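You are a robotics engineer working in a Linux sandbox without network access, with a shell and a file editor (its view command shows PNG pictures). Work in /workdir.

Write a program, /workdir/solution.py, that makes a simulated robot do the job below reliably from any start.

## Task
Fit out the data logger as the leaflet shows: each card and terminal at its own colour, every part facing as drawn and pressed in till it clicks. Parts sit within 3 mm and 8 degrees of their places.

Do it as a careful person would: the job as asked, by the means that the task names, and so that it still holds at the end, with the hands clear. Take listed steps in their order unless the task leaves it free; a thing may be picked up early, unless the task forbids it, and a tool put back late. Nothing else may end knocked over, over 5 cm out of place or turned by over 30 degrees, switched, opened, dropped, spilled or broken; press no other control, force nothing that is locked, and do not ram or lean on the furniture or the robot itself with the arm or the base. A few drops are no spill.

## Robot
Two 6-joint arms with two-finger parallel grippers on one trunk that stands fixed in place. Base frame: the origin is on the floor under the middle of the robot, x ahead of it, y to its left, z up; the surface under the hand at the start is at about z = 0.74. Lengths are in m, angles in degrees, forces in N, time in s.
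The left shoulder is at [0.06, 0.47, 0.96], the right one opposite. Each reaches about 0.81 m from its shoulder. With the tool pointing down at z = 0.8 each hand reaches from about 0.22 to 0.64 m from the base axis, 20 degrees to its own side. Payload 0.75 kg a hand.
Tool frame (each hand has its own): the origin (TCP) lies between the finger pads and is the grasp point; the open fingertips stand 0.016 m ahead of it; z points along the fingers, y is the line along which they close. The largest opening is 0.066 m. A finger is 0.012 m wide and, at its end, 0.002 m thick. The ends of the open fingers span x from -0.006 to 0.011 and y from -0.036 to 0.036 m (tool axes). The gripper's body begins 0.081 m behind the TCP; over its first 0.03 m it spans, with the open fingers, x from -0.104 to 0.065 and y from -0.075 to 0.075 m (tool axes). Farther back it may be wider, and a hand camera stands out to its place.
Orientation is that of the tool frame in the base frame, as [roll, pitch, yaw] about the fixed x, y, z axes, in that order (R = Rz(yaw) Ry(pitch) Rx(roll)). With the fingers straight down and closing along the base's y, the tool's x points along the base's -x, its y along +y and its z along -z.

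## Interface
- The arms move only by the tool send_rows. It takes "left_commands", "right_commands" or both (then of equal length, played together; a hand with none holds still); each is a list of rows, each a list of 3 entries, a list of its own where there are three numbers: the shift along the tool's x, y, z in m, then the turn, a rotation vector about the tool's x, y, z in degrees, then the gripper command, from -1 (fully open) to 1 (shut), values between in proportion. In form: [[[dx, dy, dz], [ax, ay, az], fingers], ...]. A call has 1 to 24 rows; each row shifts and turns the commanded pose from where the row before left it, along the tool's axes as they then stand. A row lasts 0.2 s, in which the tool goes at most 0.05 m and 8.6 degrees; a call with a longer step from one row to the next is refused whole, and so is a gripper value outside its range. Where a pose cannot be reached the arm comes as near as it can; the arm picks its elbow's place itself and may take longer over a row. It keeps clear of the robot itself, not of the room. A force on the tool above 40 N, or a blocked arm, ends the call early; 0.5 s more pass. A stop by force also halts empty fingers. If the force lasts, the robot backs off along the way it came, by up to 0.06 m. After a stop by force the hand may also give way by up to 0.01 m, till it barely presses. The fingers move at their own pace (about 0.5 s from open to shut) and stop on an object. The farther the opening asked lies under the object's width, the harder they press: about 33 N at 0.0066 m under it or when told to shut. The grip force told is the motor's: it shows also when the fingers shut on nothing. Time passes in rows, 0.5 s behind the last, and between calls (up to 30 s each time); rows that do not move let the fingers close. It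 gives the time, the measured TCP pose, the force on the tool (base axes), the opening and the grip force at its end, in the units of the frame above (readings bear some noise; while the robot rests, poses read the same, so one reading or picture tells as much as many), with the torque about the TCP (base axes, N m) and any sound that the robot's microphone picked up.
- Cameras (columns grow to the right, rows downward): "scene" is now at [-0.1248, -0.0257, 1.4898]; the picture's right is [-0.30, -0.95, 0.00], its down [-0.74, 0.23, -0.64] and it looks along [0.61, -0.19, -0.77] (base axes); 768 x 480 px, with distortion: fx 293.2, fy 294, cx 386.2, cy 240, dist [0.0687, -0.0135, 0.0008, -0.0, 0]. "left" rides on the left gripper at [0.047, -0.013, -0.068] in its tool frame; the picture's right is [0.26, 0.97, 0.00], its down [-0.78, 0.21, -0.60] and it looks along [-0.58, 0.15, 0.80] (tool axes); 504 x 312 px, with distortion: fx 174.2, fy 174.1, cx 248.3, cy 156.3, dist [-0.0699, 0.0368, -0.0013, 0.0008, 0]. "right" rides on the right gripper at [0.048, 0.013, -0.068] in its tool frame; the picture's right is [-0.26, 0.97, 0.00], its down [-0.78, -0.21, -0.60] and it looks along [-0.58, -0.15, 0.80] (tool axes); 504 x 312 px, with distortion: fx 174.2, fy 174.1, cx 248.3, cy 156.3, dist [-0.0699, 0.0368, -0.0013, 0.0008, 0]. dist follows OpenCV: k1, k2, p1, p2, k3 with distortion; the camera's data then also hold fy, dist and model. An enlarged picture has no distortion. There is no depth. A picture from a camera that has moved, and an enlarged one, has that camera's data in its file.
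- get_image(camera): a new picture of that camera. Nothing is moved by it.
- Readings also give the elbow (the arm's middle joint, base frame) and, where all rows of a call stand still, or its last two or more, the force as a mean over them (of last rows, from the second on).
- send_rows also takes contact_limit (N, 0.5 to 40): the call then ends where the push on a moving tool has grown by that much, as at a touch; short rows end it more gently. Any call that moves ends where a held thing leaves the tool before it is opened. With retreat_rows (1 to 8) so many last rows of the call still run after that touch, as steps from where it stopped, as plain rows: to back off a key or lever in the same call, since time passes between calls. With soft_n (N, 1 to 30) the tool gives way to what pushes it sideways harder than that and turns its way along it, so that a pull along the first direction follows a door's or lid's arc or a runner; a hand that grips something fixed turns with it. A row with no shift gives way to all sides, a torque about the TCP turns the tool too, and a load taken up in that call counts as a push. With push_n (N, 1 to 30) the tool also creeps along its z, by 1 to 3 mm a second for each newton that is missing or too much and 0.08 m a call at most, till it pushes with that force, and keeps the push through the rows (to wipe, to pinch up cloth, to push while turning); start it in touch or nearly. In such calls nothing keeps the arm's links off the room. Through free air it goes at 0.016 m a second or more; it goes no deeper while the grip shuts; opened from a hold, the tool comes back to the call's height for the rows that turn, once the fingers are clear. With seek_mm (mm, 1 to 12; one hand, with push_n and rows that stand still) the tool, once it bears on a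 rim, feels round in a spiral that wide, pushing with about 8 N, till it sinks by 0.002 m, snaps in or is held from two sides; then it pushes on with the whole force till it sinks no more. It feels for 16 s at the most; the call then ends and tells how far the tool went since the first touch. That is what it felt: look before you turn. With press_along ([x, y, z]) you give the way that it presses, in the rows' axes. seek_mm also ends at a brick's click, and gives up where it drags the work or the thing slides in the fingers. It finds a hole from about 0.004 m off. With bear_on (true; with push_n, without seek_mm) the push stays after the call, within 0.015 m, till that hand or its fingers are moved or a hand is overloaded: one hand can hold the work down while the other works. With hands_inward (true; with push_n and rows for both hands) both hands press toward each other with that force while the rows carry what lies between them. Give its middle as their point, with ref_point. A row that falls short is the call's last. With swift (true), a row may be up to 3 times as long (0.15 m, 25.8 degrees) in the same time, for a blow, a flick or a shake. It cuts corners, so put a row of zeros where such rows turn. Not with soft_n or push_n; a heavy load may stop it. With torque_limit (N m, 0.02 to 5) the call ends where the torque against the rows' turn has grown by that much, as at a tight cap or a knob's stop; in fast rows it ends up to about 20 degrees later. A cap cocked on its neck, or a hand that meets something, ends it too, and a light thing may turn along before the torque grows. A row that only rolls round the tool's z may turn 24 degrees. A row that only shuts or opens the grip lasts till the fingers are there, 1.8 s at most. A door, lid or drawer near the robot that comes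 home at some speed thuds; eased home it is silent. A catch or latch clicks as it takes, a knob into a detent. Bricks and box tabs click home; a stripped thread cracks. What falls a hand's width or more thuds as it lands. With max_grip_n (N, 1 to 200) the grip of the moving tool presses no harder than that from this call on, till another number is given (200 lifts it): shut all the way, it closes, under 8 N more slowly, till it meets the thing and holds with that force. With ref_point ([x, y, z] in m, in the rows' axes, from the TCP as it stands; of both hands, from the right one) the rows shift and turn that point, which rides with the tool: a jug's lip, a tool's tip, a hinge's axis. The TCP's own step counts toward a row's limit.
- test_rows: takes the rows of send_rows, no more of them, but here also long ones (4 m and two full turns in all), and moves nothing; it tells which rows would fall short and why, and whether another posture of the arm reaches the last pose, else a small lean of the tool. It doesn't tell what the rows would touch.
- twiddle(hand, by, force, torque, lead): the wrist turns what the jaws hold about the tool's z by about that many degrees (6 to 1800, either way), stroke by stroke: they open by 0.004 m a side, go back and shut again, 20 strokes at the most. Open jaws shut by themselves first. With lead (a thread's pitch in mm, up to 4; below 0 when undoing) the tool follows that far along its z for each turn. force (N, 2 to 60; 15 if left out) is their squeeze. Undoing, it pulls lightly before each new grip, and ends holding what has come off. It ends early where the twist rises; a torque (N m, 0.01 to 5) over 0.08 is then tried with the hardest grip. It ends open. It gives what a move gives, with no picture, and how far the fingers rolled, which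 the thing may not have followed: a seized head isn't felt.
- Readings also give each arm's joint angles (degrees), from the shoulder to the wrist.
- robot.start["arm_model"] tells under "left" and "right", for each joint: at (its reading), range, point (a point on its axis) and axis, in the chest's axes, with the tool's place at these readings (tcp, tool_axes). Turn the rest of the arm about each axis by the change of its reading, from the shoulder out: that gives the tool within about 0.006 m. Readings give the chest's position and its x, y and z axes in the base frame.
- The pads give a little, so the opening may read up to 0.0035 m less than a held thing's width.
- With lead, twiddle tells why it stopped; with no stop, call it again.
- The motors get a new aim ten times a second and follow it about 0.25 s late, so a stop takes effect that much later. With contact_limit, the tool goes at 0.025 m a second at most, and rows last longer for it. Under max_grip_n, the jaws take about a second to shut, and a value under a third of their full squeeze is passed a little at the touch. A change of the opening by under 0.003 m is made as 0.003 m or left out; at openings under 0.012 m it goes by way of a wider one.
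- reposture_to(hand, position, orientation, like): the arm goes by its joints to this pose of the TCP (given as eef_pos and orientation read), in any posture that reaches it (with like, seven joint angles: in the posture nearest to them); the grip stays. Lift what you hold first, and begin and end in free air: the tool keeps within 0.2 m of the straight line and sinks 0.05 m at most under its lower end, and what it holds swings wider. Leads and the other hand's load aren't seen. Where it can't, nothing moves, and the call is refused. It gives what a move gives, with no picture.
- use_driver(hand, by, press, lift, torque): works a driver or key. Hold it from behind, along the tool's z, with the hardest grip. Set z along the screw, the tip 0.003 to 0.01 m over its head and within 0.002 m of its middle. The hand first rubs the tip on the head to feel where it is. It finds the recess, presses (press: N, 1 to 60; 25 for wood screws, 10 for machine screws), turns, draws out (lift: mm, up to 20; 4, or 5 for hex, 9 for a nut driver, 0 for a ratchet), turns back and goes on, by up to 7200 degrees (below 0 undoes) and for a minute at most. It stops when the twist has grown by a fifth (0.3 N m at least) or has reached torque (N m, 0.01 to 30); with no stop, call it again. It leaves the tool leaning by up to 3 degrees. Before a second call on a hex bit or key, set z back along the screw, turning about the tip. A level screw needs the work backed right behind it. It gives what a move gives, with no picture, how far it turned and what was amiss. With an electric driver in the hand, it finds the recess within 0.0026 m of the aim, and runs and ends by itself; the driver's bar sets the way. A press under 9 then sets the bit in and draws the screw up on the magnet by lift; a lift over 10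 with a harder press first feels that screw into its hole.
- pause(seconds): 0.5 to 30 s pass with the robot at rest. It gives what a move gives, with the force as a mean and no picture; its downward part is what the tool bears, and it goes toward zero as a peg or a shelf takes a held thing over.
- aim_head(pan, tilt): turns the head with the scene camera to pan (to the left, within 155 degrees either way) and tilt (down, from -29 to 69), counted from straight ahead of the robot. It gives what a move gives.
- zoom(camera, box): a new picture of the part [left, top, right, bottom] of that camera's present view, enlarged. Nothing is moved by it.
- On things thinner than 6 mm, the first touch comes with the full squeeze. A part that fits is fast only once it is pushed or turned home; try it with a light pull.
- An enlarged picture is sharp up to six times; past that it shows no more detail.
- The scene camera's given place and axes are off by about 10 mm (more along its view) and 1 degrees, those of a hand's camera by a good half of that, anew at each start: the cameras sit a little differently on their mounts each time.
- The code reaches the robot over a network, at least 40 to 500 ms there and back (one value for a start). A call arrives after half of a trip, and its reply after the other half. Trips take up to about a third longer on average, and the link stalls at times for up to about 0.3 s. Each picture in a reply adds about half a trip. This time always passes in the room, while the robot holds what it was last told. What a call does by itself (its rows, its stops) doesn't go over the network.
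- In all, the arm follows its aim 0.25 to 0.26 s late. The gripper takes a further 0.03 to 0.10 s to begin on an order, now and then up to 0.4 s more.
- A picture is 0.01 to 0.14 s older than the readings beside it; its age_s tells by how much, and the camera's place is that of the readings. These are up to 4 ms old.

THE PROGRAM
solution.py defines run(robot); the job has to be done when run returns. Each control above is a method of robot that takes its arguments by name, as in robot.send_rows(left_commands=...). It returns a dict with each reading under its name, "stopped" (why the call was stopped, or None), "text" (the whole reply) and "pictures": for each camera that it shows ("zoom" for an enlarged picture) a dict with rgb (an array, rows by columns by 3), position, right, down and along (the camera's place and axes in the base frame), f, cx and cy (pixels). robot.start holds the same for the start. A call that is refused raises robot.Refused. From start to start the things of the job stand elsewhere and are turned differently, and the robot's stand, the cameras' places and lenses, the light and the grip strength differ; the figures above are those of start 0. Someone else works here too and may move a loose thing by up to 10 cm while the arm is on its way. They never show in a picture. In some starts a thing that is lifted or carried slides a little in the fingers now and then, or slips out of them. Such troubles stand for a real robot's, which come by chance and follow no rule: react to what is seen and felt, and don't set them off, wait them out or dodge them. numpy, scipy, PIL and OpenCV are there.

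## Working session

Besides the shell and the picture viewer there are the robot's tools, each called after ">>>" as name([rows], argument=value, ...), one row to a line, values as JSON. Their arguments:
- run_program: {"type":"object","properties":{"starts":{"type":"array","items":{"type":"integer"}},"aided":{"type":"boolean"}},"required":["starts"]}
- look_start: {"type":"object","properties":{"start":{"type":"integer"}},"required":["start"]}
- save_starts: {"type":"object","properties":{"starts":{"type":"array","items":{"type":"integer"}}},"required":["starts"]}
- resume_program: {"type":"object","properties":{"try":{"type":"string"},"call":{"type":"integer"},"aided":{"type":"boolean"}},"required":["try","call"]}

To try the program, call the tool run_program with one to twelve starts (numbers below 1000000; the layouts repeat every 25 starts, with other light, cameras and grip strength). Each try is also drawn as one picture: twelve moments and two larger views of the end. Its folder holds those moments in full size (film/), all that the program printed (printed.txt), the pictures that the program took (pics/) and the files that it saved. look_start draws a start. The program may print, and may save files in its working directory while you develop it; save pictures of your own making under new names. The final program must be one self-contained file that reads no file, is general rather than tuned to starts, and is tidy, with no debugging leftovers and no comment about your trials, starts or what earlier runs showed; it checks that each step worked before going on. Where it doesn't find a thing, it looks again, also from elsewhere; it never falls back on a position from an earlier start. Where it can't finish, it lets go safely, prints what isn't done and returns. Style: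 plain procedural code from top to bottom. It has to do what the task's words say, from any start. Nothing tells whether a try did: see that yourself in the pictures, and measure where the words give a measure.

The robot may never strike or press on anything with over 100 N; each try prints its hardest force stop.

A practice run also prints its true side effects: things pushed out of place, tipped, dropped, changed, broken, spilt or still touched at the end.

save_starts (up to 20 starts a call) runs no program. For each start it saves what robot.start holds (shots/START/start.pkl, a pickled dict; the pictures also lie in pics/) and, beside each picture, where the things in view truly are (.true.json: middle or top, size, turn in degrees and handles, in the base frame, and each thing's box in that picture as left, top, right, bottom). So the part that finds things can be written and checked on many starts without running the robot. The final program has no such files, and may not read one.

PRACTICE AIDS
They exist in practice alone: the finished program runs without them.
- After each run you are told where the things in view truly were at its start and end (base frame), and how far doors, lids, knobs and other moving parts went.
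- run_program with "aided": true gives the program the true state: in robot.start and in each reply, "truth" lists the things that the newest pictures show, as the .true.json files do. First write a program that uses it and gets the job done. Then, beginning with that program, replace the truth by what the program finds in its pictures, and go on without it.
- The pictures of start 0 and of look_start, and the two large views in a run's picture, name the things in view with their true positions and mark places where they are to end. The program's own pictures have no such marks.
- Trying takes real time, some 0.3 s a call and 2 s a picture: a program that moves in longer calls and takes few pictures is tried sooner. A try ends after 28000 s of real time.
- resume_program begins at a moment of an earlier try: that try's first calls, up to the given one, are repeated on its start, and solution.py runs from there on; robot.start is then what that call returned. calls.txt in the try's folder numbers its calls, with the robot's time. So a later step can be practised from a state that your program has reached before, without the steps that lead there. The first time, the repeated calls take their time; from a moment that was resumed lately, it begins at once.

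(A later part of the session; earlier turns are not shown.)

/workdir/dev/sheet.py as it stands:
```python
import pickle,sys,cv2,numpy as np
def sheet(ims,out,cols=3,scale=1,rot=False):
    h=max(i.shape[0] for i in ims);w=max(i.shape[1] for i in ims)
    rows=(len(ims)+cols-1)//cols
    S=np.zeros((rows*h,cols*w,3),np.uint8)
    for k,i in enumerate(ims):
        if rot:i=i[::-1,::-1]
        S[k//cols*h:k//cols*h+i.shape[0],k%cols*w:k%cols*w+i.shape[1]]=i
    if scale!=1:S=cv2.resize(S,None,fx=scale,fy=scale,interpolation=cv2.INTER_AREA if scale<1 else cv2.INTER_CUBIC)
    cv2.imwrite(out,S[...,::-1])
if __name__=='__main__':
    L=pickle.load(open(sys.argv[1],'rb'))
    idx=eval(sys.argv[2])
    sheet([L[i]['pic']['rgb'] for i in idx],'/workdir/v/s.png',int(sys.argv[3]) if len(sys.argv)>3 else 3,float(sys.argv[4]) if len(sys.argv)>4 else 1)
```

```bash
cd /workdir; md5sum solution.py old/solution_final_065.py; ls runs/066_start353 | head; head -c 1500 runs/066_start353/calls.txt; echo; cat dev/calls.py; cat dev/pics.py
```

```text
1a00aaff09d6afa4fff6e9259c8c7d42  solution.py
1a00aaff09d6afa4fff6e9259c8c7d42  old/solution_final_065.py
calls.txt
film
film.png
pics
printed.txt
solution.py
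1 2.1 s reposture_to
2 2.3 s zoom
3 4.1 s reposture_to
4 4.2 s zoom
5 5.9 s aim_head
6 6.1 s get_image
7 6.4 s zoom
8 7.8 s zoom
9 8.1 s zoom
10 9.1 s zoom
11 9.4 s zoom
12 9.8 s zoom
13 11.2 s zoom
14 12.6 s zoom
15 14.5 s zoom
16 16.6 s zoom
17 21.2 s zoom
18 24.1 s zoom
19 46.2 s zoom
20 55.2 s zoom
21 58.4 s reposture_to
22 60.0 s reposture_to
23 60.2 s zoom
24 62.8 s reposture_to
25 64.4 s reposture_to
26 66.1 s reposture_to
27 67.8 s reposture_to
28 68.0 s zoom
29 70.5 s reposture_to
30 72.2 s reposture_to
31 72.4 s zoom
32 73.0 s zoom
33 83.4 s send_rows
34 85.4 s reposture_to
35 87.3 s reposture_to
36 87.5 s zoom
37 88.0 s zoom
38 90.0 s send_rows
39 91.5 s send_rows
40 92.8 s send_rows
41 93.9 s send_rows
42 95.0 s send_rows
43 96.1 s send_rows
44 97.2 s send_rows
45 98.3 s send_rows
46 99.4 s send_rows
47 100.5 s send_rows
48 101.6 s send_rows
49 102.7 s send_rows
50 103.8 s send_rows
51 104.9 s send_rows
52 106.0 s send_rows
53 107.7 s send_rows
54 108.8 s send_rows
55 109.9 s send_rows
56 111.1 s send_rows
57 112.2 s send_rows
58 113.3 s send_rows
59 114.4 s send_rows
60 116.2 s send_rows
61 119.0 s send_rows
62 119.2 s zoom
63 123.7 s send_rows
64 124.6 s reposture_to
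65 126.5 s reposture_to
66 128.4 s reposture_to
67 129.6 s reposture_to
68 129.8 s zoom
69 130.1 s zoom
70 131.9 s send_rows
71 133.2 s send_rows
72 134.3 s send_rows
73 135.4 s send_rows
74 136.5 s send_rows
75 137.6 s send_rows
76 138.7 s send_rows
77 139.8 s send_rows
78 140.9 s send_rows
79 142.
import sys,itertools
L=[l.split(None,3) for l in open('/workdir/runs/%s/calls.txt'%sys.argv[1])]
a,b=int(sys.argv[2]),int(sys.argv[3])
out=[]
for k,g in itertools.groupby(L[a-1:b],key=lambda l:l[3].strip()):
    g=list(g); out.append('%s@%ds:%s%s'%(g[0][0],float(g[0][1]),k.replace('reposture_to','R').replace('send_rows','s').replace('zoom','Z'),'x%d'%len(g) if len(g)>1 else ''))
print(' '.join(out))
import sys,cv2,glob,os
from sheet import sheet
def files(run):
    F=sorted((f for f in glob.glob('/workdir/runs/%s/pics/*_zoom.png'%run)),key=lambda f:int(os.path.basename(f).split('_')[0]))
    C=[int(l.split()[0]) for l in open('/workdir/runs/%s/calls.txt'%run) if l.split()[-1]=='zoom']
    assert len(F)==len(C),(len(F),len(C))
    return dict(zip(C,F))
if __name__=='__main__':
    run=sys.argv[1];idx=eval(sys.argv[2]);cols=int(sys.argv[3]);s=float(sys.argv[4]) if len(sys.argv)>4 else 1
    out=[];F=files(run)
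    for i in idx:
        if i not in F: continue
        im=cv2.imread(F[i])[...,::-1].copy();k=s*504/im.shape[1]
        im=cv2.resize(im,None,fx=k,fy=k,interpolation=cv2.INTER_AREA if k<1 else cv2.INTER_CUBIC)
        cv2.putText(im,str(i),(4,16),0,.6,(255,255,0),1,cv2.LINE_AA);out.append(im)
    sheet(out,'/workdir/v/s.png',cols)
```

```bash
cd /workdir; cat runs/06[56]_start*/calls.txt | sed -E 's/-?[0-9]+(\.[0-9]+)?/N/g' | cut -c1-160 | sort | uniq -c | sort -rn | awk '{ $0=substr($0,1,200); print }' | head -40
```

```text
  18688 N N s send_rows
   4489 N N s zoom
   3390 N N s reposture_to
     24 N N s get_image
     24 N N s aim_head
```

```bash
cd /workdir; cat dev/near.py; for s in 141 143 303 328; do echo "=== $s"; grep -n -i "thud\|slip\|left the\|leaves\|stop \|  width" runs/064_start$s/printed.txt | cut -c1-230 | head -8; done; echo; grep -il "thud" runs/064_start*/printed.txt; diff <(grep -v '#D$' runs/064_start141/solution.py | head -1919) solution.py | head
```

```text
import glob,re,collections,sys,numpy as np
for f in sorted(glob.glob(f'/workdir/runs/{sys.argv[1]}_*/printed.txt')):
    part=None;run=f.split('/')[3];cnt=collections.Counter();notes=[]
    for l in open(f):
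        if l.startswith('== '):part=l[3:].strip()
        if l.startswith('-- call'):cnt[part]+=1
        p=str(part)[:5]
        m=re.search(r'found ([a-z ]+) (0\.\d+)',l)
        if m and float(m[2])<0.55:notes.append(f'{m[1][:5]} found {m[2]}')
        m=re.search(r'seen (\[.*?\]) \[(.*?)\] (0\.\d+)',l)
        if m and max(map(float,m[2].split()))<0.5:notes.append(f'{p} unseen')
        if 'left the tool' in l:notes.append(f'{p} slip')
        if re.search(r'^  width',l):notes.append(f'{p} missed')
        if 'heard' in l and 'snap' not in l:notes.append(p+l.strip())
        if 'jig moved' in l:notes.append(l.split('moved')[1].strip()[:14])
        if 'touched' in l:notes.append(f'{p} pressed')
        if 'stop' in l and 'left the tool' not in l:notes.append(p+l.strip()[:60])
    print(run,list(cnt.values()),notes)
=== 141
527:  jump stop right [ 35.  30.  71. -16.  45.  23.] [ -6.7  -3.3 -30.   64.6  12.8  78.5] [-1.1 -1.5 -0.1] stopped (right hand): the held thing left the tool; the commanded pose is now the measured one
=== 143
1025:  stop right [2.6 1.1 0.5] [-0.2  3.7 -7.2 -0.   3.4 -0.1] None
1027:  width 43.2
=== 303
667:  width 0.0
=== 328
792:  width 0.0
```

View /workdir/runs/066_start189/film.png

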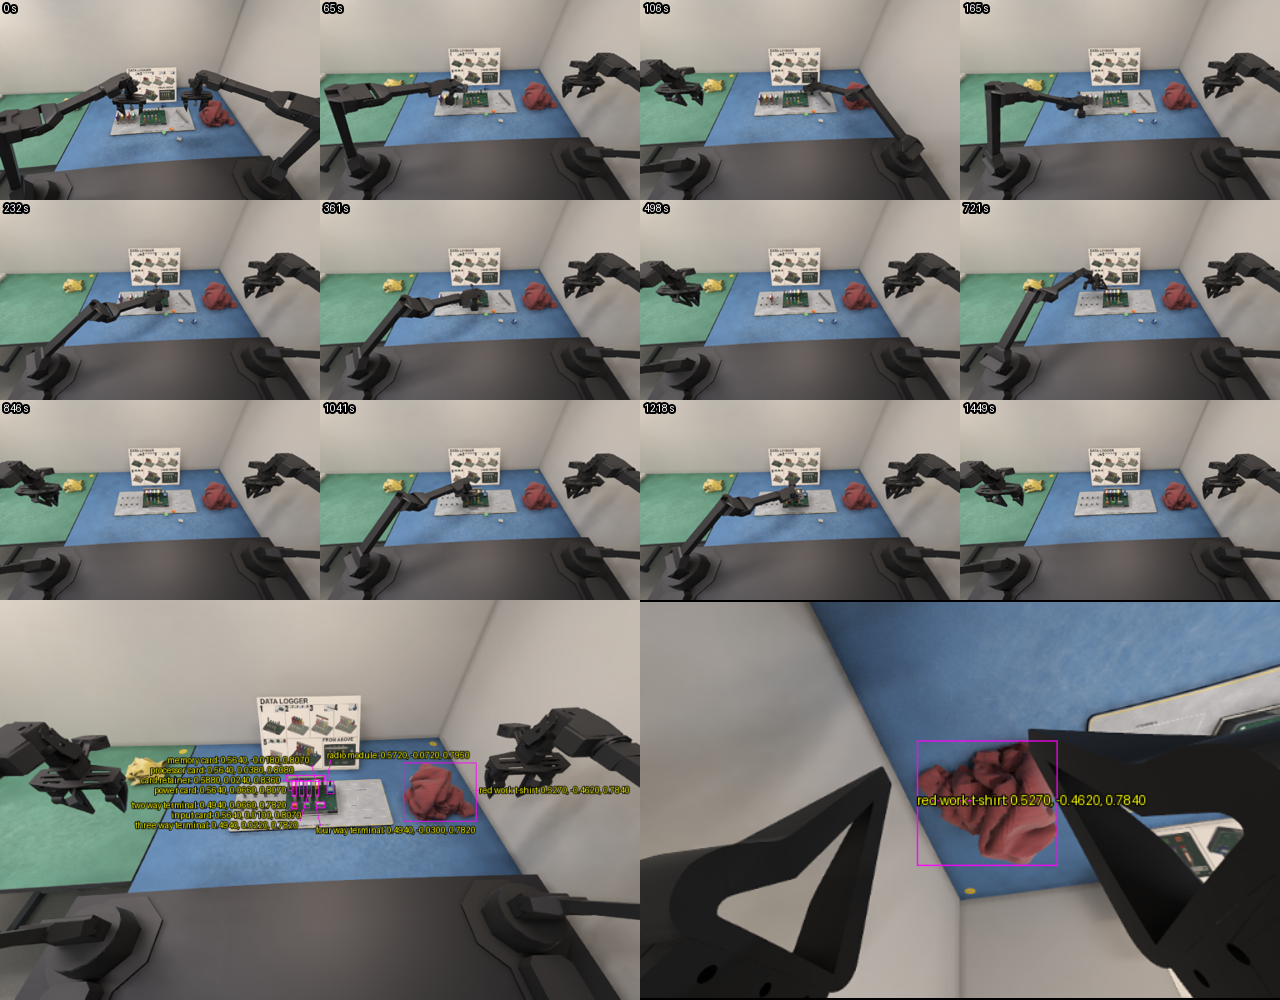

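>>> run_program(starts=[175,4001,17302,52207,90808,123409,250011,333312,480013,612316,777720,905525])

```text
start 175: the program ran to its end; ended at 1556 s after 1164 calls; force stops 0; side effects: none; picture: runs/067_start175/film.png
truly, at the start (base frame, m): power card middle [0.543, 0.137, 0.785], turned -90.0 degrees; processor card middle [0.543, 0.217, 0.785], turned -90.0 degrees; input card middle [0.543, 0.097, 0.785], turned -90.0 degrees; memory card middle [0.543, 0.177, 0.785], turned -90.0 degrees; card retainer middle [0.563, -0.31, 0.753], turned -121.0 degrees; radio module middle [0.524, -0.188, 0.76], turned 52.0 degrees; two way terminal middle [0.267, -0.13, 0.746], turned -87.0 degrees; three way terminal middle [0.428, -0.148, 0.754], turned 142.0 degrees; four way terminal middle [0.443, -0.279, 0.754], turned 50.0 degrees; logger chassis middle [0.543, -0.045, 0.793], turned -90.0 degrees; logger assembly jig middle [0.535, -0.045, 0.755], turned -90.0 degrees; red work t-shirt middle [0.527, -0.512, 0.784], its own corners (two of the hem, then the upper outer ends) [[0.434, -0.52, 0.743], [0.537, -0.494, 0.742], [0.446, -0.637, 0.752], [0.459, -0.453, 0.741]], the middle of its top edge [0.636, -0.543, 0.744], 12% lying open
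truly, at the end (base frame, m): power card middle [0.564, 0.017, 0.807], turned -90.0 degrees; processor card middle [0.564, -0.011, 0.807], turned -90.0 degrees; input card middle [0.564, -0.038, 0.807], turned -90.0 degrees; memory card middle [0.565, -0.066, 0.808], turned -90.0 degrees; card retainer middle [0.588, -0.024, 0.836], turned 90.0 degrees; radio module middle [0.572, -0.12, 0.795], turned -90.0 degrees; two way terminal middle [0.494, 0.018, 0.782], turned -90.0 degrees; three way terminal middle [0.494, -0.026, 0.782], turned -90.0 degrees; four way terminal middle [0.494, -0.078, 0.782], turned -90.0 degrees; red work t-shirt middle [0.527, -0.512, 0.784], its own corners (two of the hem, then the upper outer ends) [[0.434, -0.52, 0.743], [0.537, -0.494, 0.742], [0.446, -0.637, 0.752], [0.459, -0.453, 0.741]], the middle of its top edge [0.636, -0.543, 0.744], 12% lying open
All parts have clicked into their places.

start 4001: the program ran to its end; ended at 1549 s after 1178 calls; force stops 0; side effects: none; picture: runs/067_start4001/film.png
truly, at the start (base frame, m): power card middle [0.543, 0.187, 0.785], turned -90.0 degrees; processor card middle [0.543, 0.267, 0.785], turned -90.0 degrees; input card middle [0.543, 0.147, 0.785], turned -90.0 degrees; memory card middle [0.543, 0.227, 0.785], turned -90.0 degrees; card retainer middle [0.652, -0.186, 0.753], turned -77.0 degrees; radio module middle [0.645, -0.318, 0.752], turned -79.0 degrees; two way terminal middle [0.435, -0.209, 0.754], turned -17.0 degrees; three way terminal middle [0.455, -0.064, 0.754], turned -84.0 degrees; four way terminal middle [0.438, -0.272, 0.754], turned 99.0 degrees; red work t-shirt middle [0.527, -0.462, 0.784], its own corners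 (two of the hem, then the upper outer ends) [[0.433, -0.47, 0.743], [0.537, -0.444, 0.742], [0.446, -0.587, 0.752], [0.459, -0.403, 0.741]], the middle of its top edge [0.636, -0.494, 0.744], 12% lying open; logger chassis middle [0.543, 0.005, 0.793], turned -90.0 degrees; logger assembly jig middle [0.535, 0.005, 0.755], turned -90.0 degrees
truly, at the end (base frame, m): power card middle [0.564, 0.066, 0.807], turned -90.0 degrees; processor card middle [0.564, 0.038, 0.808], turned -90.0 degrees; input card middle [0.564, 0.01, 0.807], turned -90.0 degrees; memory card middle [0.564, -0.018, 0.807], turned -90.0 degrees; card retainer middle [0.588, 0.024, 0.836], turned -90.0 degrees; radio module middle [0.572, -0.072, 0.795], turned -90.0 degrees; two way terminal middle [0.494, 0.067, 0.782], turned -90.0 degrees; three way terminal middle [0.494, 0.023, 0.782], turned -90.0 degrees; four way terminal middle [0.494, -0.029, 0.782], turned -90.0 degrees; red work t-shirt middle [0.527, -0.462, 0.784], its own corners (two of the hem, then the upper outer ends) [[0.433, -0.47, 0.743], [0.537, -0.444, 0.742], [0.446, -0.587, 0.752], [0.459, -0.403, 0.741]], the middle of its top edge [0.636, -0.494, 0.744], 12% lying open
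All parts have clicked into their places.

start 17302: the program ran to its end; ended at 1324 s after 984 calls; force stops 0; side effects: none; picture: runs/067_start17302/film.png
truly, at the start (base frame, m): power card middle [0.543, 0.187, 0.785], turned -90.0 degrees; processor card middle [0.543, 0.267, 0.785], turned -90.0 degrees; input card middle [0.543, 0.147, 0.785], turned -90.0 degrees; memory card middle [0.543, 0.227, 0.785], turned -90.0 degrees; card retainer middle [0.643, -0.235, 0.753], turned 178.0 degrees; radio module middle [0.435, 0.116, 0.76], turned -34.0 degrees; two way terminal middle [0.456, -0.119, 0.754], turned -101.0 degrees; three way terminal middle [0.421, -0.092, 0.754], turned 76.0 degrees; four way terminal middle [0.458, -0.236, 0.754], turned -72.0 degrees; yellow bench cloth middle [0.737, 0.695, 0.764], its own corners [[0.802, 0.723, 0.742], [0.807, 0.635, 0.761], [0.679, 0.621, 0.754], [0.803, 0.806, 0.741]], 17% lying open; red work t-shirt middle [0.527, -0.462, 0.784], its own corners (two of the hem, then the upper outer ends) [[0.434, -0.47, 0.743], [0.537, -0.444, 0.742], [0.446, -0.587, 0.752], [0.459, -0.403, 0.741]], the middle of its top edge [0.636, -0.493, 0.744], 12% lying open; logger chassis middle [0.543, 0.005, 0.793], turned -90.0 degrees; logger assembly jig middle [0.535, 0.005, 0.755], turned -90.0 degrees
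truly, at the end (base frame, m): power card middle [0.564, 0.066, 0.807], turned -90.0 degrees; processor card middle [0.564, 0.038, 0.807], turned -90.0 degrees; input card middle [0.564, 0.01, 0.807], turned -90.0 degrees; memory card middle [0.564, -0.018, 0.807], turned -90.0 degrees; card retainer middle [0.588, 0.025, 0.836], turned -90.0 degrees; radio module middle [0.572, -0.071, 0.795], turned -90.0 degrees; two way terminal middle [0.494, 0.067, 0.782], turned -90.0 degrees; three way terminal middle [0.494, 0.023, 0.782], turned -90.0 degrees; four way terminal middle [0.494, -0.029, 0.782], turned -90.0 degrees; red work t-shirt middle [0.527, -0.462, 0.784], its own corners (two of the hem, then the upper outer ends) [[0.434, -0.47, 0.743], [0.537, -0.444, 0.742], [0.446, -0.587, 0.752], [0.459, -0.403, 0.741]], the middle of its top edge [0.636, -0.493, 0.744], 12% lying open
All parts have clicked into their places.

start 52207: the program ran to its end; ended at 1232 s after 1074 calls; force stops 0; side effects: none; picture: runs/067_start52207/film.png
truly, at the start (base frame, m): power card middle [0.543, 0.087, 0.785], turned -90.0 degrees; processor card middle [0.543, 0.167, 0.785], turned -90.0 degrees; input card middle [0.543, 0.047, 0.785], turned -90.0 degrees; memory card middle [0.543, 0.127, 0.785], turned -90.0 degrees; card retainer middle [0.535, -0.362, 0.753], turned 88.0 degrees; radio module middle [0.565, -0.238, 0.76], turned 56.0 degrees; two way terminal middle [0.449, -0.347, 0.754], turned 19.0 degrees; three way terminal middle [0.505, -0.264, 0.754], turned -70.0 degrees; four way terminal middle [0.404, -0.391, 0.751], turned 68.0 degrees; red work t-shirt middle [0.527, -0.562, 0.784], its own corners (two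 of the hem, then the upper outer ends) [[0.433, -0.57, 0.743], [0.537, -0.544, 0.742], [0.446, -0.687, 0.752], [0.459, -0.503, 0.741]], the middle of its top edge [0.636, -0.594, 0.744], 12% lying open; logger chassis middle [0.543, -0.095, 0.793], turned -90.0 degrees; logger assembly jig middle [0.535, -0.095, 0.755], turned -90.0 degrees
truly, at the end (base frame, m): power card middle [0.564, -0.033, 0.807], turned -90.0 degrees; processor card middle [0.564, -0.06, 0.807], turned -90.0 degrees; input card middle [0.564, -0.088, 0.808], turned -90.0 degrees; memory card middle [0.564, -0.116, 0.807], turned -90.0 degrees; card retainer middle [0.588, -0.074, 0.836], turned -90.0 degrees; radio module middle [0.572, -0.17, 0.795], turned -90.0 degrees; two way terminal middle [0.494, -0.032, 0.782], turned -90.0 degrees; three way terminal middle [0.494, -0.076, 0.782], turned -90.0 degrees; four way terminal middle [0.494, -0.128, 0.782], turned -90.0 degrees; red work t-shirt middle [0.527, -0.562, 0.784], its own corners (two of the hem, then the upper outer ends) [[0.433, -0.57, 0.743], [0.537, -0.544, 0.742], [0.446, -0.687, 0.752], [0.459, -0.503, 0.741]], the middle of its top edge [0.636, -0.594, 0.744], 12% lying open
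All parts have clicked into their places.

start 90808: the program ran to its end; ended at 1379 s after 1019 calls; force stops 0; side effects: none; picture: runs/067_start90808/film.png
truly, at the start (base frame, m): power card middle [0.543, 0.137, 0.785], turned -90.0 degrees; processor card middle [0.543, 0.217, 0.785], turned -90.0 degrees; input card middle [0.543, 0.097, 0.785], turned -90.0 degrees; memory card middle [0.543, 0.177, 0.785], turned -90.0 degrees; card retainer middle [0.585, -0.195, 0.753], turned 164.0 degrees; radio module middle [0.67, -0.278, 0.752], turned 45.0 degrees; two way terminal middle [0.515, -0.291, 0.754], turned -13.0 degrees; three way terminal middle [0.365, -0.165, 0.746], turned -106.0 degrees; four way terminal middle [0.398, -0.309, 0.75], turned -21.0 degrees; logger chassis middle [0.543, -0.045, 0.793], turned -90.0 degrees; logger assembly jig middle [0.535, -0.045, 0.755], turned -90.0 degrees; red work t-shirt middle [0.527, -0.512, 0.784], its own corners (two of the hem, then the upper outer ends) [[0.433, -0.52, 0.743], [0.537, -0.494, 0.742], [0.446, -0.637, 0.752], [0.459, -0.453, 0.741]], the middle of its top edge [0.636, -0.544, 0.744], 12% lying open; yellow bench cloth middle [0.738, 0.645, 0.764], its own corners [[0.802, 0.673, 0.742], [0.807, 0.585, 0.761], [0.679, 0.571, 0.754], [0.803, 0.756, 0.741]], 17% lying open
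truly, at the end (base frame, m): power card middle [0.564, 0.016, 0.807], turned -90.0 degrees; processor card middle [0.564, -0.012, 0.807], turned -90.0 degrees; input card middle [0.564, -0.04, 0.807], turned -90.0 degrees; memory card middle [0.564, -0.067, 0.807], turned -90.0 degrees; card retainer middle [0.588, -0.025, 0.836], turned -90.0 degrees; radio module middle [0.572, -0.121, 0.795], turned -90.0 degrees; two way terminal middle [0.494, 0.017, 0.782], turned -90.0 degrees; three way terminal middle [0.494, -0.027, 0.782], turned -90.0 degrees; four way terminal middle [0.494, -0.079, 0.782], turned -90.0 degrees; red work t-shirt middle [0.527, -0.512, 0.784], its own corners (two of the hem, then the upper outer ends) [[0.433, -0.52, 0.743], [0.537, -0.494, 0.742], [0.446, -0.637, 0.752], [0.459, -0.453, 0.741]], the middle of its top edge [0.636, -0.544, 0.744], 12% lying open
All parts have clicked into their places.

start 123409: the program ran to its end; ended at 1583 s after 1076 calls; force stops 0; side effects: none; picture: runs/067_start123409/film.png
truly, at the start (base frame, m): power card middle [0.543, 0.187, 0.785], turned -90.0 degrees; processor card middle [0.543, 0.267, 0.785], turned -90.0 degrees; input card middle [0.543, 0.147, 0.785], turned -90.0 degrees; memory card middle [0.543, 0.227, 0.785], turned -90.0 degrees; card retainer middle [0.603, -0.265, 0.753], turned 104.0 degrees; radio module middle [0.513, -0.186, 0.76], turned -43.0 degrees; two way terminal middle [0.367, -0.264, 0.746], turned 80.0 degrees; three way terminal middle [0.431, -0.152, 0.754], turned 144.0 degrees; four way terminal middle [0.456, -0.275, 0.754], turned -22.0 degrees; logger chassis middle [0.543, 0.005, 0.793], turned -90.0 degrees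; logger assembly jig middle [0.535, 0.005, 0.755], turned -90.0 degrees; red work t-shirt middle [0.527, -0.462, 0.784], its own corners (two of the hem, then the upper outer ends) [[0.433, -0.47, 0.743], [0.537, -0.444, 0.742], [0.446, -0.587, 0.752], [0.459, -0.403, 0.741]], the middle of its top edge [0.636, -0.494, 0.744], 12% lying open
truly, at the end (base frame, m): power card middle [0.565, 0.066, 0.807], turned -90.0 degrees; processor card middle [0.565, 0.037, 0.807], turned -90.0 degrees; input card middle [0.565, 0.01, 0.807], turned -90.0 degrees; memory card middle [0.565, -0.019, 0.807], turned -90.0 degrees; card retainer middle [0.589, 0.024, 0.836], turned 90.0 degrees; radio module middle [0.573, -0.072, 0.795], turned -90.0 degrees; two way terminal middle [0.495, 0.066, 0.782], turned -90.0 degrees; three way terminal middle [0.495, 0.022, 0.782], turned -90.0 degrees; four way terminal middle [0.495, -0.03, 0.782], turned -90.0 degrees; red work t-shirt middle [0.527, -0.462, 0.784], its own corners (two of the hem, then the upper outer ends) [[0.433, -0.47, 0.743], [0.537, -0.444, 0.742], [0.446, -0.587, 0.752], [0.459, -0.403, 0.741]], the middle of its top edge [0.636, -0.494, 0.744], 12% lying open
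All parts have clicked into their places.

start 250011: the program ran to its end; ended at 1608 s after 1197 calls; force stops 0; side effects: none; picture: runs/067_start250011/film.png
truly, at the start (base frame, m): power card middle [0.543, 0.187, 0.785], turned -90.0 degrees; processor card middle [0.543, 0.267, 0.785], turned -90.0 degrees; input card middle [0.543, 0.147, 0.785], turned -90.0 degrees; memory card middle [0.543, 0.227, 0.785], turned -90.0 degrees; card retainer middle [0.552, -0.238, 0.753], turned -26.0 degrees; radio module middle [0.409, 0.118, 0.76], turned 142.0 degrees; two way terminal middle [0.457, -0.128, 0.754], turned -122.0 degrees; three way terminal middle [0.421, -0.043, 0.754], turned 119.0 degrees; four way terminal middle [0.405, -0.241, 0.751], turned -177.0 degrees; logger chassis middle [0.543, 0.005, 0.793], turned -90.0 degrees; logger assembly jig middle [0.535, 0.005, 0.755], turned -90.0 degrees
truly, at the end (base frame, m): power card middle [0.565, 0.065, 0.807], turned -90.0 degrees; processor card middle [0.566, 0.037, 0.807], turned -90.0 degrees; input card middle [0.565, 0.009, 0.807], turned -90.0 degrees; memory card middle [0.565, -0.019, 0.807], turned -90.0 degrees; card retainer middle [0.589, 0.023, 0.836], turned -90.0 degrees; radio module middle [0.574, -0.073, 0.795], turned -90.0 degrees; two way terminal middle [0.495, 0.065, 0.782], turned -90.0 degrees; three way terminal middle [0.495, 0.021, 0.782], turned -90.0 degrees; four way terminal middle [0.496, -0.031, 0.782], turned -90.0 degrees; red work t-shirt middle [0.527, -0.462, 0.784], its own corners (two of the hem, then the upper outer ends) [[0.434, -0.47, 0.743], [0.537, -0.444, 0.742], [0.446, -0.587, 0.752], [0.459, -0.403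, 0.741]], the middle of its top edge [0.636, -0.493, 0.744], 12% lying open
All parts have clicked into their places.

start 333312: the program ran to its end; ended at 1460 s after 1013 calls; force stops 0; side effects: none; picture: runs/067_start333312/film.png
truly, at the start (base frame, m): power card middle [0.543, 0.187, 0.785], turned -90.0 degrees; processor card middle [0.543, 0.267, 0.785], turned -90.0 degrees; input card middle [0.543, 0.147, 0.785], turned -90.0 degrees; memory card middle [0.543, 0.227, 0.785], turned -90.0 degrees; card retainer middle [0.64, -0.238, 0.753], turned 116.0 degrees; radio module middle [0.556, -0.224, 0.76], turned 97.0 degrees; two way terminal middle [0.409, -0.213, 0.751], turned -137.0 degrees; three way terminal middle [0.42, -0.108, 0.754], turned 105.0 degrees; four way terminal middle [0.505, -0.266, 0.754], turned 59.0 degrees; logger chassis middle [0.543, 0.005, 0.793], turned -90.0 degrees; logger assembly jig middle [0.535, 0.005, 0.755], turned -90.0 degrees
truly, at the end (base frame, m): power card middle [0.564, 0.066, 0.807], turned -90.0 degrees; processor card middle [0.565, 0.038, 0.807], turned -90.0 degrees; input card middle [0.565, 0.01, 0.807], turned -90.0 degrees; memory card middle [0.565, -0.018, 0.807], turned -90.0 degrees; card retainer middle [0.589, 0.024, 0.836], turned -90.0 degrees; radio module middle [0.573, -0.072, 0.795], turned -90.0 degrees; two way terminal middle [0.495, 0.066, 0.782], turned -91.0 degrees; three way terminal middle [0.495, 0.022, 0.782], turned -90.0 degrees; four way terminal middle [0.495, -0.03, 0.782], turned -90.0 degrees; red work t-shirt middle [0.527, -0.462, 0.784], its own corners (two of the hem, then the upper outer ends) [[0.433, -0.47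, 0.743], [0.537, -0.444, 0.742], [0.446, -0.587, 0.752], [0.459, -0.403, 0.741]], the middle of its top edge [0.636, -0.494, 0.744], 12% lying open
All parts have clicked into their places.

start 480013: the program ran to its end; ended at 1871 s after 1383 calls; force stops 0; side effects: none; picture: runs/067_start480013/film.png
truly, at the start (base frame, m): power card middle [0.543, 0.137, 0.785], turned -90.0 degrees; processor card middle [0.543, 0.217, 0.785], turned -90.0 degrees; input card middle [0.543, 0.097, 0.785], turned -90.0 degrees; memory card middle [0.543, 0.177, 0.785], turned -90.0 degrees; card retainer middle [0.605, -0.329, 0.753], turned 145.0 degrees; radio module middle [0.532, -0.254, 0.76], turned 96.0 degrees; two way terminal middle [0.454, -0.301, 0.754], turned 88.0 degrees; three way terminal middle [0.345, -0.167, 0.746], turned 143.0 degrees; four way terminal middle [0.415, -0.354, 0.75], turned 176.0 degrees; red work t-shirt middle [0.527, -0.512, 0.784], its own corners (two of the hem, then the upper outer ends) [[0.433, -0.52, 0.743], [0.537, -0.494, 0.742], [0.446, -0.637, 0.752], [0.459, -0.453, 0.741]], the middle of its top edge [0.636, -0.544, 0.744], 12% lying open; logger chassis middle [0.543, -0.045, 0.793], turned -90.0 degrees; logger assembly jig middle [0.535, -0.045, 0.755], turned -90.0 degrees
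truly, at the end (base frame, m): power card middle [0.565, 0.018, 0.807], turned -90.0 degrees; processor card middle [0.564, -0.011, 0.807], turned -90.0 degrees; input card middle [0.565, -0.038, 0.807], turned -90.0 degrees; memory card middle [0.565, -0.066, 0.807], turned -90.0 degrees; card retainer middle [0.589, -0.024, 0.836], turned -90.0 degrees; radio module middle [0.573, -0.12, 0.795], turned -90.0 degrees; two way terminal middle [0.495, 0.018, 0.782], turned -90.0 degrees; three way terminal middle [0.495, -0.026, 0.782], turned -90.0 degrees; four way terminal middle [0.495, -0.078, 0.782], turned -90.0 degrees; red work t-shirt middle [0.527, -0.512, 0.784], its own corners (two of the hem, then the upper outer ends) [[0.433, -0.52, 0.743], [0.537, -0.494, 0.742], [0.446, -0.637, 0.752], [0.459, -0.453, 0.741]], the middle of its top edge [0.636, -0.544, 0.744], 12% lying open
All parts have clicked into their places.

start 612316: the program ran to its end; ended at 1370 s after 1001 calls; force stops 0; side effects: none; picture: runs/067_start612316/film.png
truly, at the start (base frame, m): power card middle [0.543, 0.187, 0.785], turned -90.0 degrees; processor card middle [0.543, 0.267, 0.785], turned -90.0 degrees; input card middle [0.543, 0.147, 0.785], turned -90.0 degrees; memory card middle [0.543, 0.227, 0.785], turned -90.0 degrees; card retainer middle [0.598, -0.219, 0.753], turned 170.0 degrees; radio module middle [0.643, -0.09, 0.76], turned 172.0 degrees; two way terminal middle [0.398, -0.13, 0.746], turned 34.0 degrees; three way terminal middle [0.356, -0.028, 0.746], turned -76.0 degrees; four way terminal middle [0.272, -0.182, 0.746], turned 123.0 degrees; logger chassis middle [0.543, 0.005, 0.793], turned -90.0 degrees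; logger assembly jig middle [0.535, 0.005, 0.755], turned -90.0 degrees; red work t-shirt middle [0.527, -0.462, 0.784], its own corners (two of the hem, then the upper outer ends) [[0.434, -0.47, 0.743], [0.537, -0.444, 0.742], [0.446, -0.587, 0.752], [0.459, -0.403, 0.741]], the middle of its top edge [0.636, -0.493, 0.744], 12% lying open
truly, at the end (base frame, m): power card middle [0.565, 0.066, 0.807], turned -90.0 degrees; processor card middle [0.565, 0.038, 0.808], turned -90.0 degrees; input card middle [0.565, 0.01, 0.807], turned -90.0 degrees; memory card middle [0.565, -0.019, 0.808], turned -90.0 degrees; card retainer middle [0.589, 0.024, 0.836], turned -90.0 degrees; radio module middle [0.573, -0.072, 0.795], turned -90.0 degrees; two way terminal middle [0.495, 0.066, 0.782], turned -90.0 degrees; three way terminal middle [0.495, 0.022, 0.782], turned -90.0 degrees; four way terminal middle [0.495, -0.03, 0.782], turned -90.0 degrees; red work t-shirt middle [0.527, -0.462, 0.784], its own corners (two of the hem, then the upper outer ends) [[0.434, -0.47, 0.743], [0.537, -0.444, 0.742], [0.446, -0.587, 0.752], [0.459, -0.403, 0.741]], the middle of its top edge [0.636, -0.493, 0.744], 12% lying open
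All parts have clicked into their places.

start 777720: the program ran to its end; ended at 1594 s after 1092 calls; force stops 0; side effects: none; picture: runs/067_start777720/film.png
truly, at the start (base frame, m): power card middle [0.543, 0.187, 0.785], turned -90.0 degrees; processor card middle [0.543, 0.267, 0.785], turned -90.0 degrees; input card middle [0.543, 0.147, 0.785], turned -90.0 degrees; memory card middle [0.543, 0.227, 0.785], turned -90.0 degrees; card retainer middle [0.657, -0.15, 0.752], turned 100.0 degrees; radio module middle [0.544, -0.279, 0.76], turned -42.0 degrees; two way terminal middle [0.307, -0.077, 0.746], turned -13.0 degrees; three way terminal middle [0.364, -0.116, 0.746], turned 131.0 degrees; four way terminal middle [0.416, -0.245, 0.754], turned 23.0 degrees; logger chassis middle [0.543, 0.005, 0.793], turned -90.0 degrees; logger assembly jig middle [0.535, 0.005, 0.755], turned -90.0 degrees; red work t-shirt middle [0.527, -0.462, 0.784], its own corners (two of the hem, then the upper outer ends) [[0.433, -0.47, 0.743], [0.537, -0.444, 0.742], [0.446, -0.587, 0.752], [0.459, -0.403, 0.741]], the middle of its top edge [0.636, -0.494, 0.744], 12% lying open
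truly, at the end (base frame, m): power card middle [0.565, 0.065, 0.807], turned -91.0 degrees; processor card middle [0.565, 0.037, 0.807], turned -90.0 degrees; input card middle [0.565, 0.009, 0.807], turned -90.0 degrees; memory card middle [0.565, -0.019, 0.807], turned -90.0 degrees; card retainer middle [0.589, 0.024, 0.836], turned 90.0 degrees; radio module middle [0.573, -0.072, 0.795], turned -89.0 degrees; two way terminal middle [0.495, 0.066, 0.782], turned -90.0 degrees; three way terminal middle [0.495, 0.022, 0.782], turned -90.0 degrees; four way terminal middle [0.495, -0.03, 0.782], turned -90.0 degrees; red work t-shirt middle [0.527, -0.462, 0.784], its own corners (two of the hem, then the upper outer ends) [[0.433, -0.47, 0.743], [0.537, -0.444, 0.742], [0.446, -0.587, 0.752], [0.459, -0.403, 0.741]], the middle of its top edge [0.636, -0.494, 0.744], 12% lying open
All parts have clicked into their places.

start 905525: the program ran to its end; ended at 1564 s after 1211 calls; force stops 0; side effects: none; picture: runs/067_start905525/film.png
truly, at the start (base frame, m): power card middle [0.543, 0.137, 0.785], turned -90.0 degrees; processor card middle [0.543, 0.217, 0.785], turned -90.0 degrees; input card middle [0.543, 0.097, 0.785], turned -90.0 degrees; memory card middle [0.543, 0.177, 0.785], turned -90.0 degrees; card retainer middle [0.563, -0.31, 0.753], turned -121.0 degrees; radio module middle [0.524, -0.189, 0.76], turned 52.0 degrees; two way terminal middle [0.266, -0.13, 0.746], turned -87.0 degrees; three way terminal middle [0.428, -0.148, 0.754], turned 142.0 degrees; four way terminal middle [0.443, -0.279, 0.754], turned 50.0 degrees; red work t-shirt middle [0.527, -0.512, 0.784], its own corners (two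 of the hem, then the upper outer ends) [[0.433, -0.52, 0.743], [0.537, -0.494, 0.742], [0.446, -0.637, 0.752], [0.459, -0.453, 0.741]], the middle of its top edge [0.636, -0.544, 0.744], 12% lying open; logger chassis middle [0.543, -0.045, 0.793], turned -90.0 degrees; logger assembly jig middle [0.535, -0.045, 0.755], turned -90.0 degrees
truly, at the end (base frame, m): power card middle [0.564, 0.016, 0.808], turned -90.0 degrees; processor card middle [0.564, -0.012, 0.807], turned -90.0 degrees; input card middle [0.564, -0.04, 0.807], turned -90.0 degrees; memory card middle [0.564, -0.068, 0.807], turned -90.0 degrees; card retainer middle [0.588, -0.026, 0.836], turned -90.0 degrees; radio module middle [0.572, -0.122, 0.795], turned -90.0 degrees; two way terminal middle [0.494, 0.016, 0.782], turned -89.0 degrees; three way terminal middle [0.494, -0.028, 0.782], turned -90.0 degrees; four way terminal middle [0.494, -0.08, 0.782], turned -90.0 degrees; red work t-shirt middle [0.527, -0.512, 0.784], its own corners (two of the hem, then the upper outer ends) [[0.433, -0.52, 0.743], [0.537, -0.494, 0.742], [0.446, -0.637, 0.752], [0.459, -0.453, 0.741]], the middle of its top edge [0.636, -0.544, 0.744], 12% lying open
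All parts have clicked into their places.
```

```bash
cd /workdir; md5sum solution.py runs/067_start905525/solution.py runs/065_start151/solution.py; grep -n "^import\|^from" solution.py; grep -n -i -w "trial\|trials\|debug\|todo\|layout\|earlier run" solution.py; cat runs/06[567]_start*/printed.txt | sort | uniq -c
```

```text
1a00aaff09d6afa4fff6e9259c8c7d42  solution.py
1a00aaff09d6afa4fff6e9259c8c7d42  runs/067_start905525/solution.py
1a00aaff09d6afa4fff6e9259c8c7d42  runs/065_start151/solution.py
7:from itertools import product
9:import cv2
10:import numpy as np
11:from numpy.linalg import inv, norm
12:from scipy.spatial import cKDTree
13:from scipy.spatial.transform import Rotation
474:    trial = project(view, apply(nudged(T, RANDOM.normal(size=(50, 6)) @ root.T, pivot), P))
475:    scatter = np.median(norm(trial - np.median(trial, 0), axis=2))
961:        trial = locate(part['shapes'], tool @ arm['hold'], [view], spread, apply(tool, TIP), int(2500 * play))
963:            if norm(trial['x']) > 1.5:
964:                again = locate(part['shapes'], trial['T'], [view], narrow, apply(tool, TIP), 800)
965:                trial = again if again['score'] > trial['score'] - 0.01 else dict(trial, x=np.zeros(6))
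966:        trial['merit'] = trial['score'] - 0.009 * max(apart(trial['T'], tool @ arm['hold']) - 4, 0)
967:        found = trial if trial['merit'] > found['merit'] + 0.03 else found
     36 All parts have clicked into their places.
```

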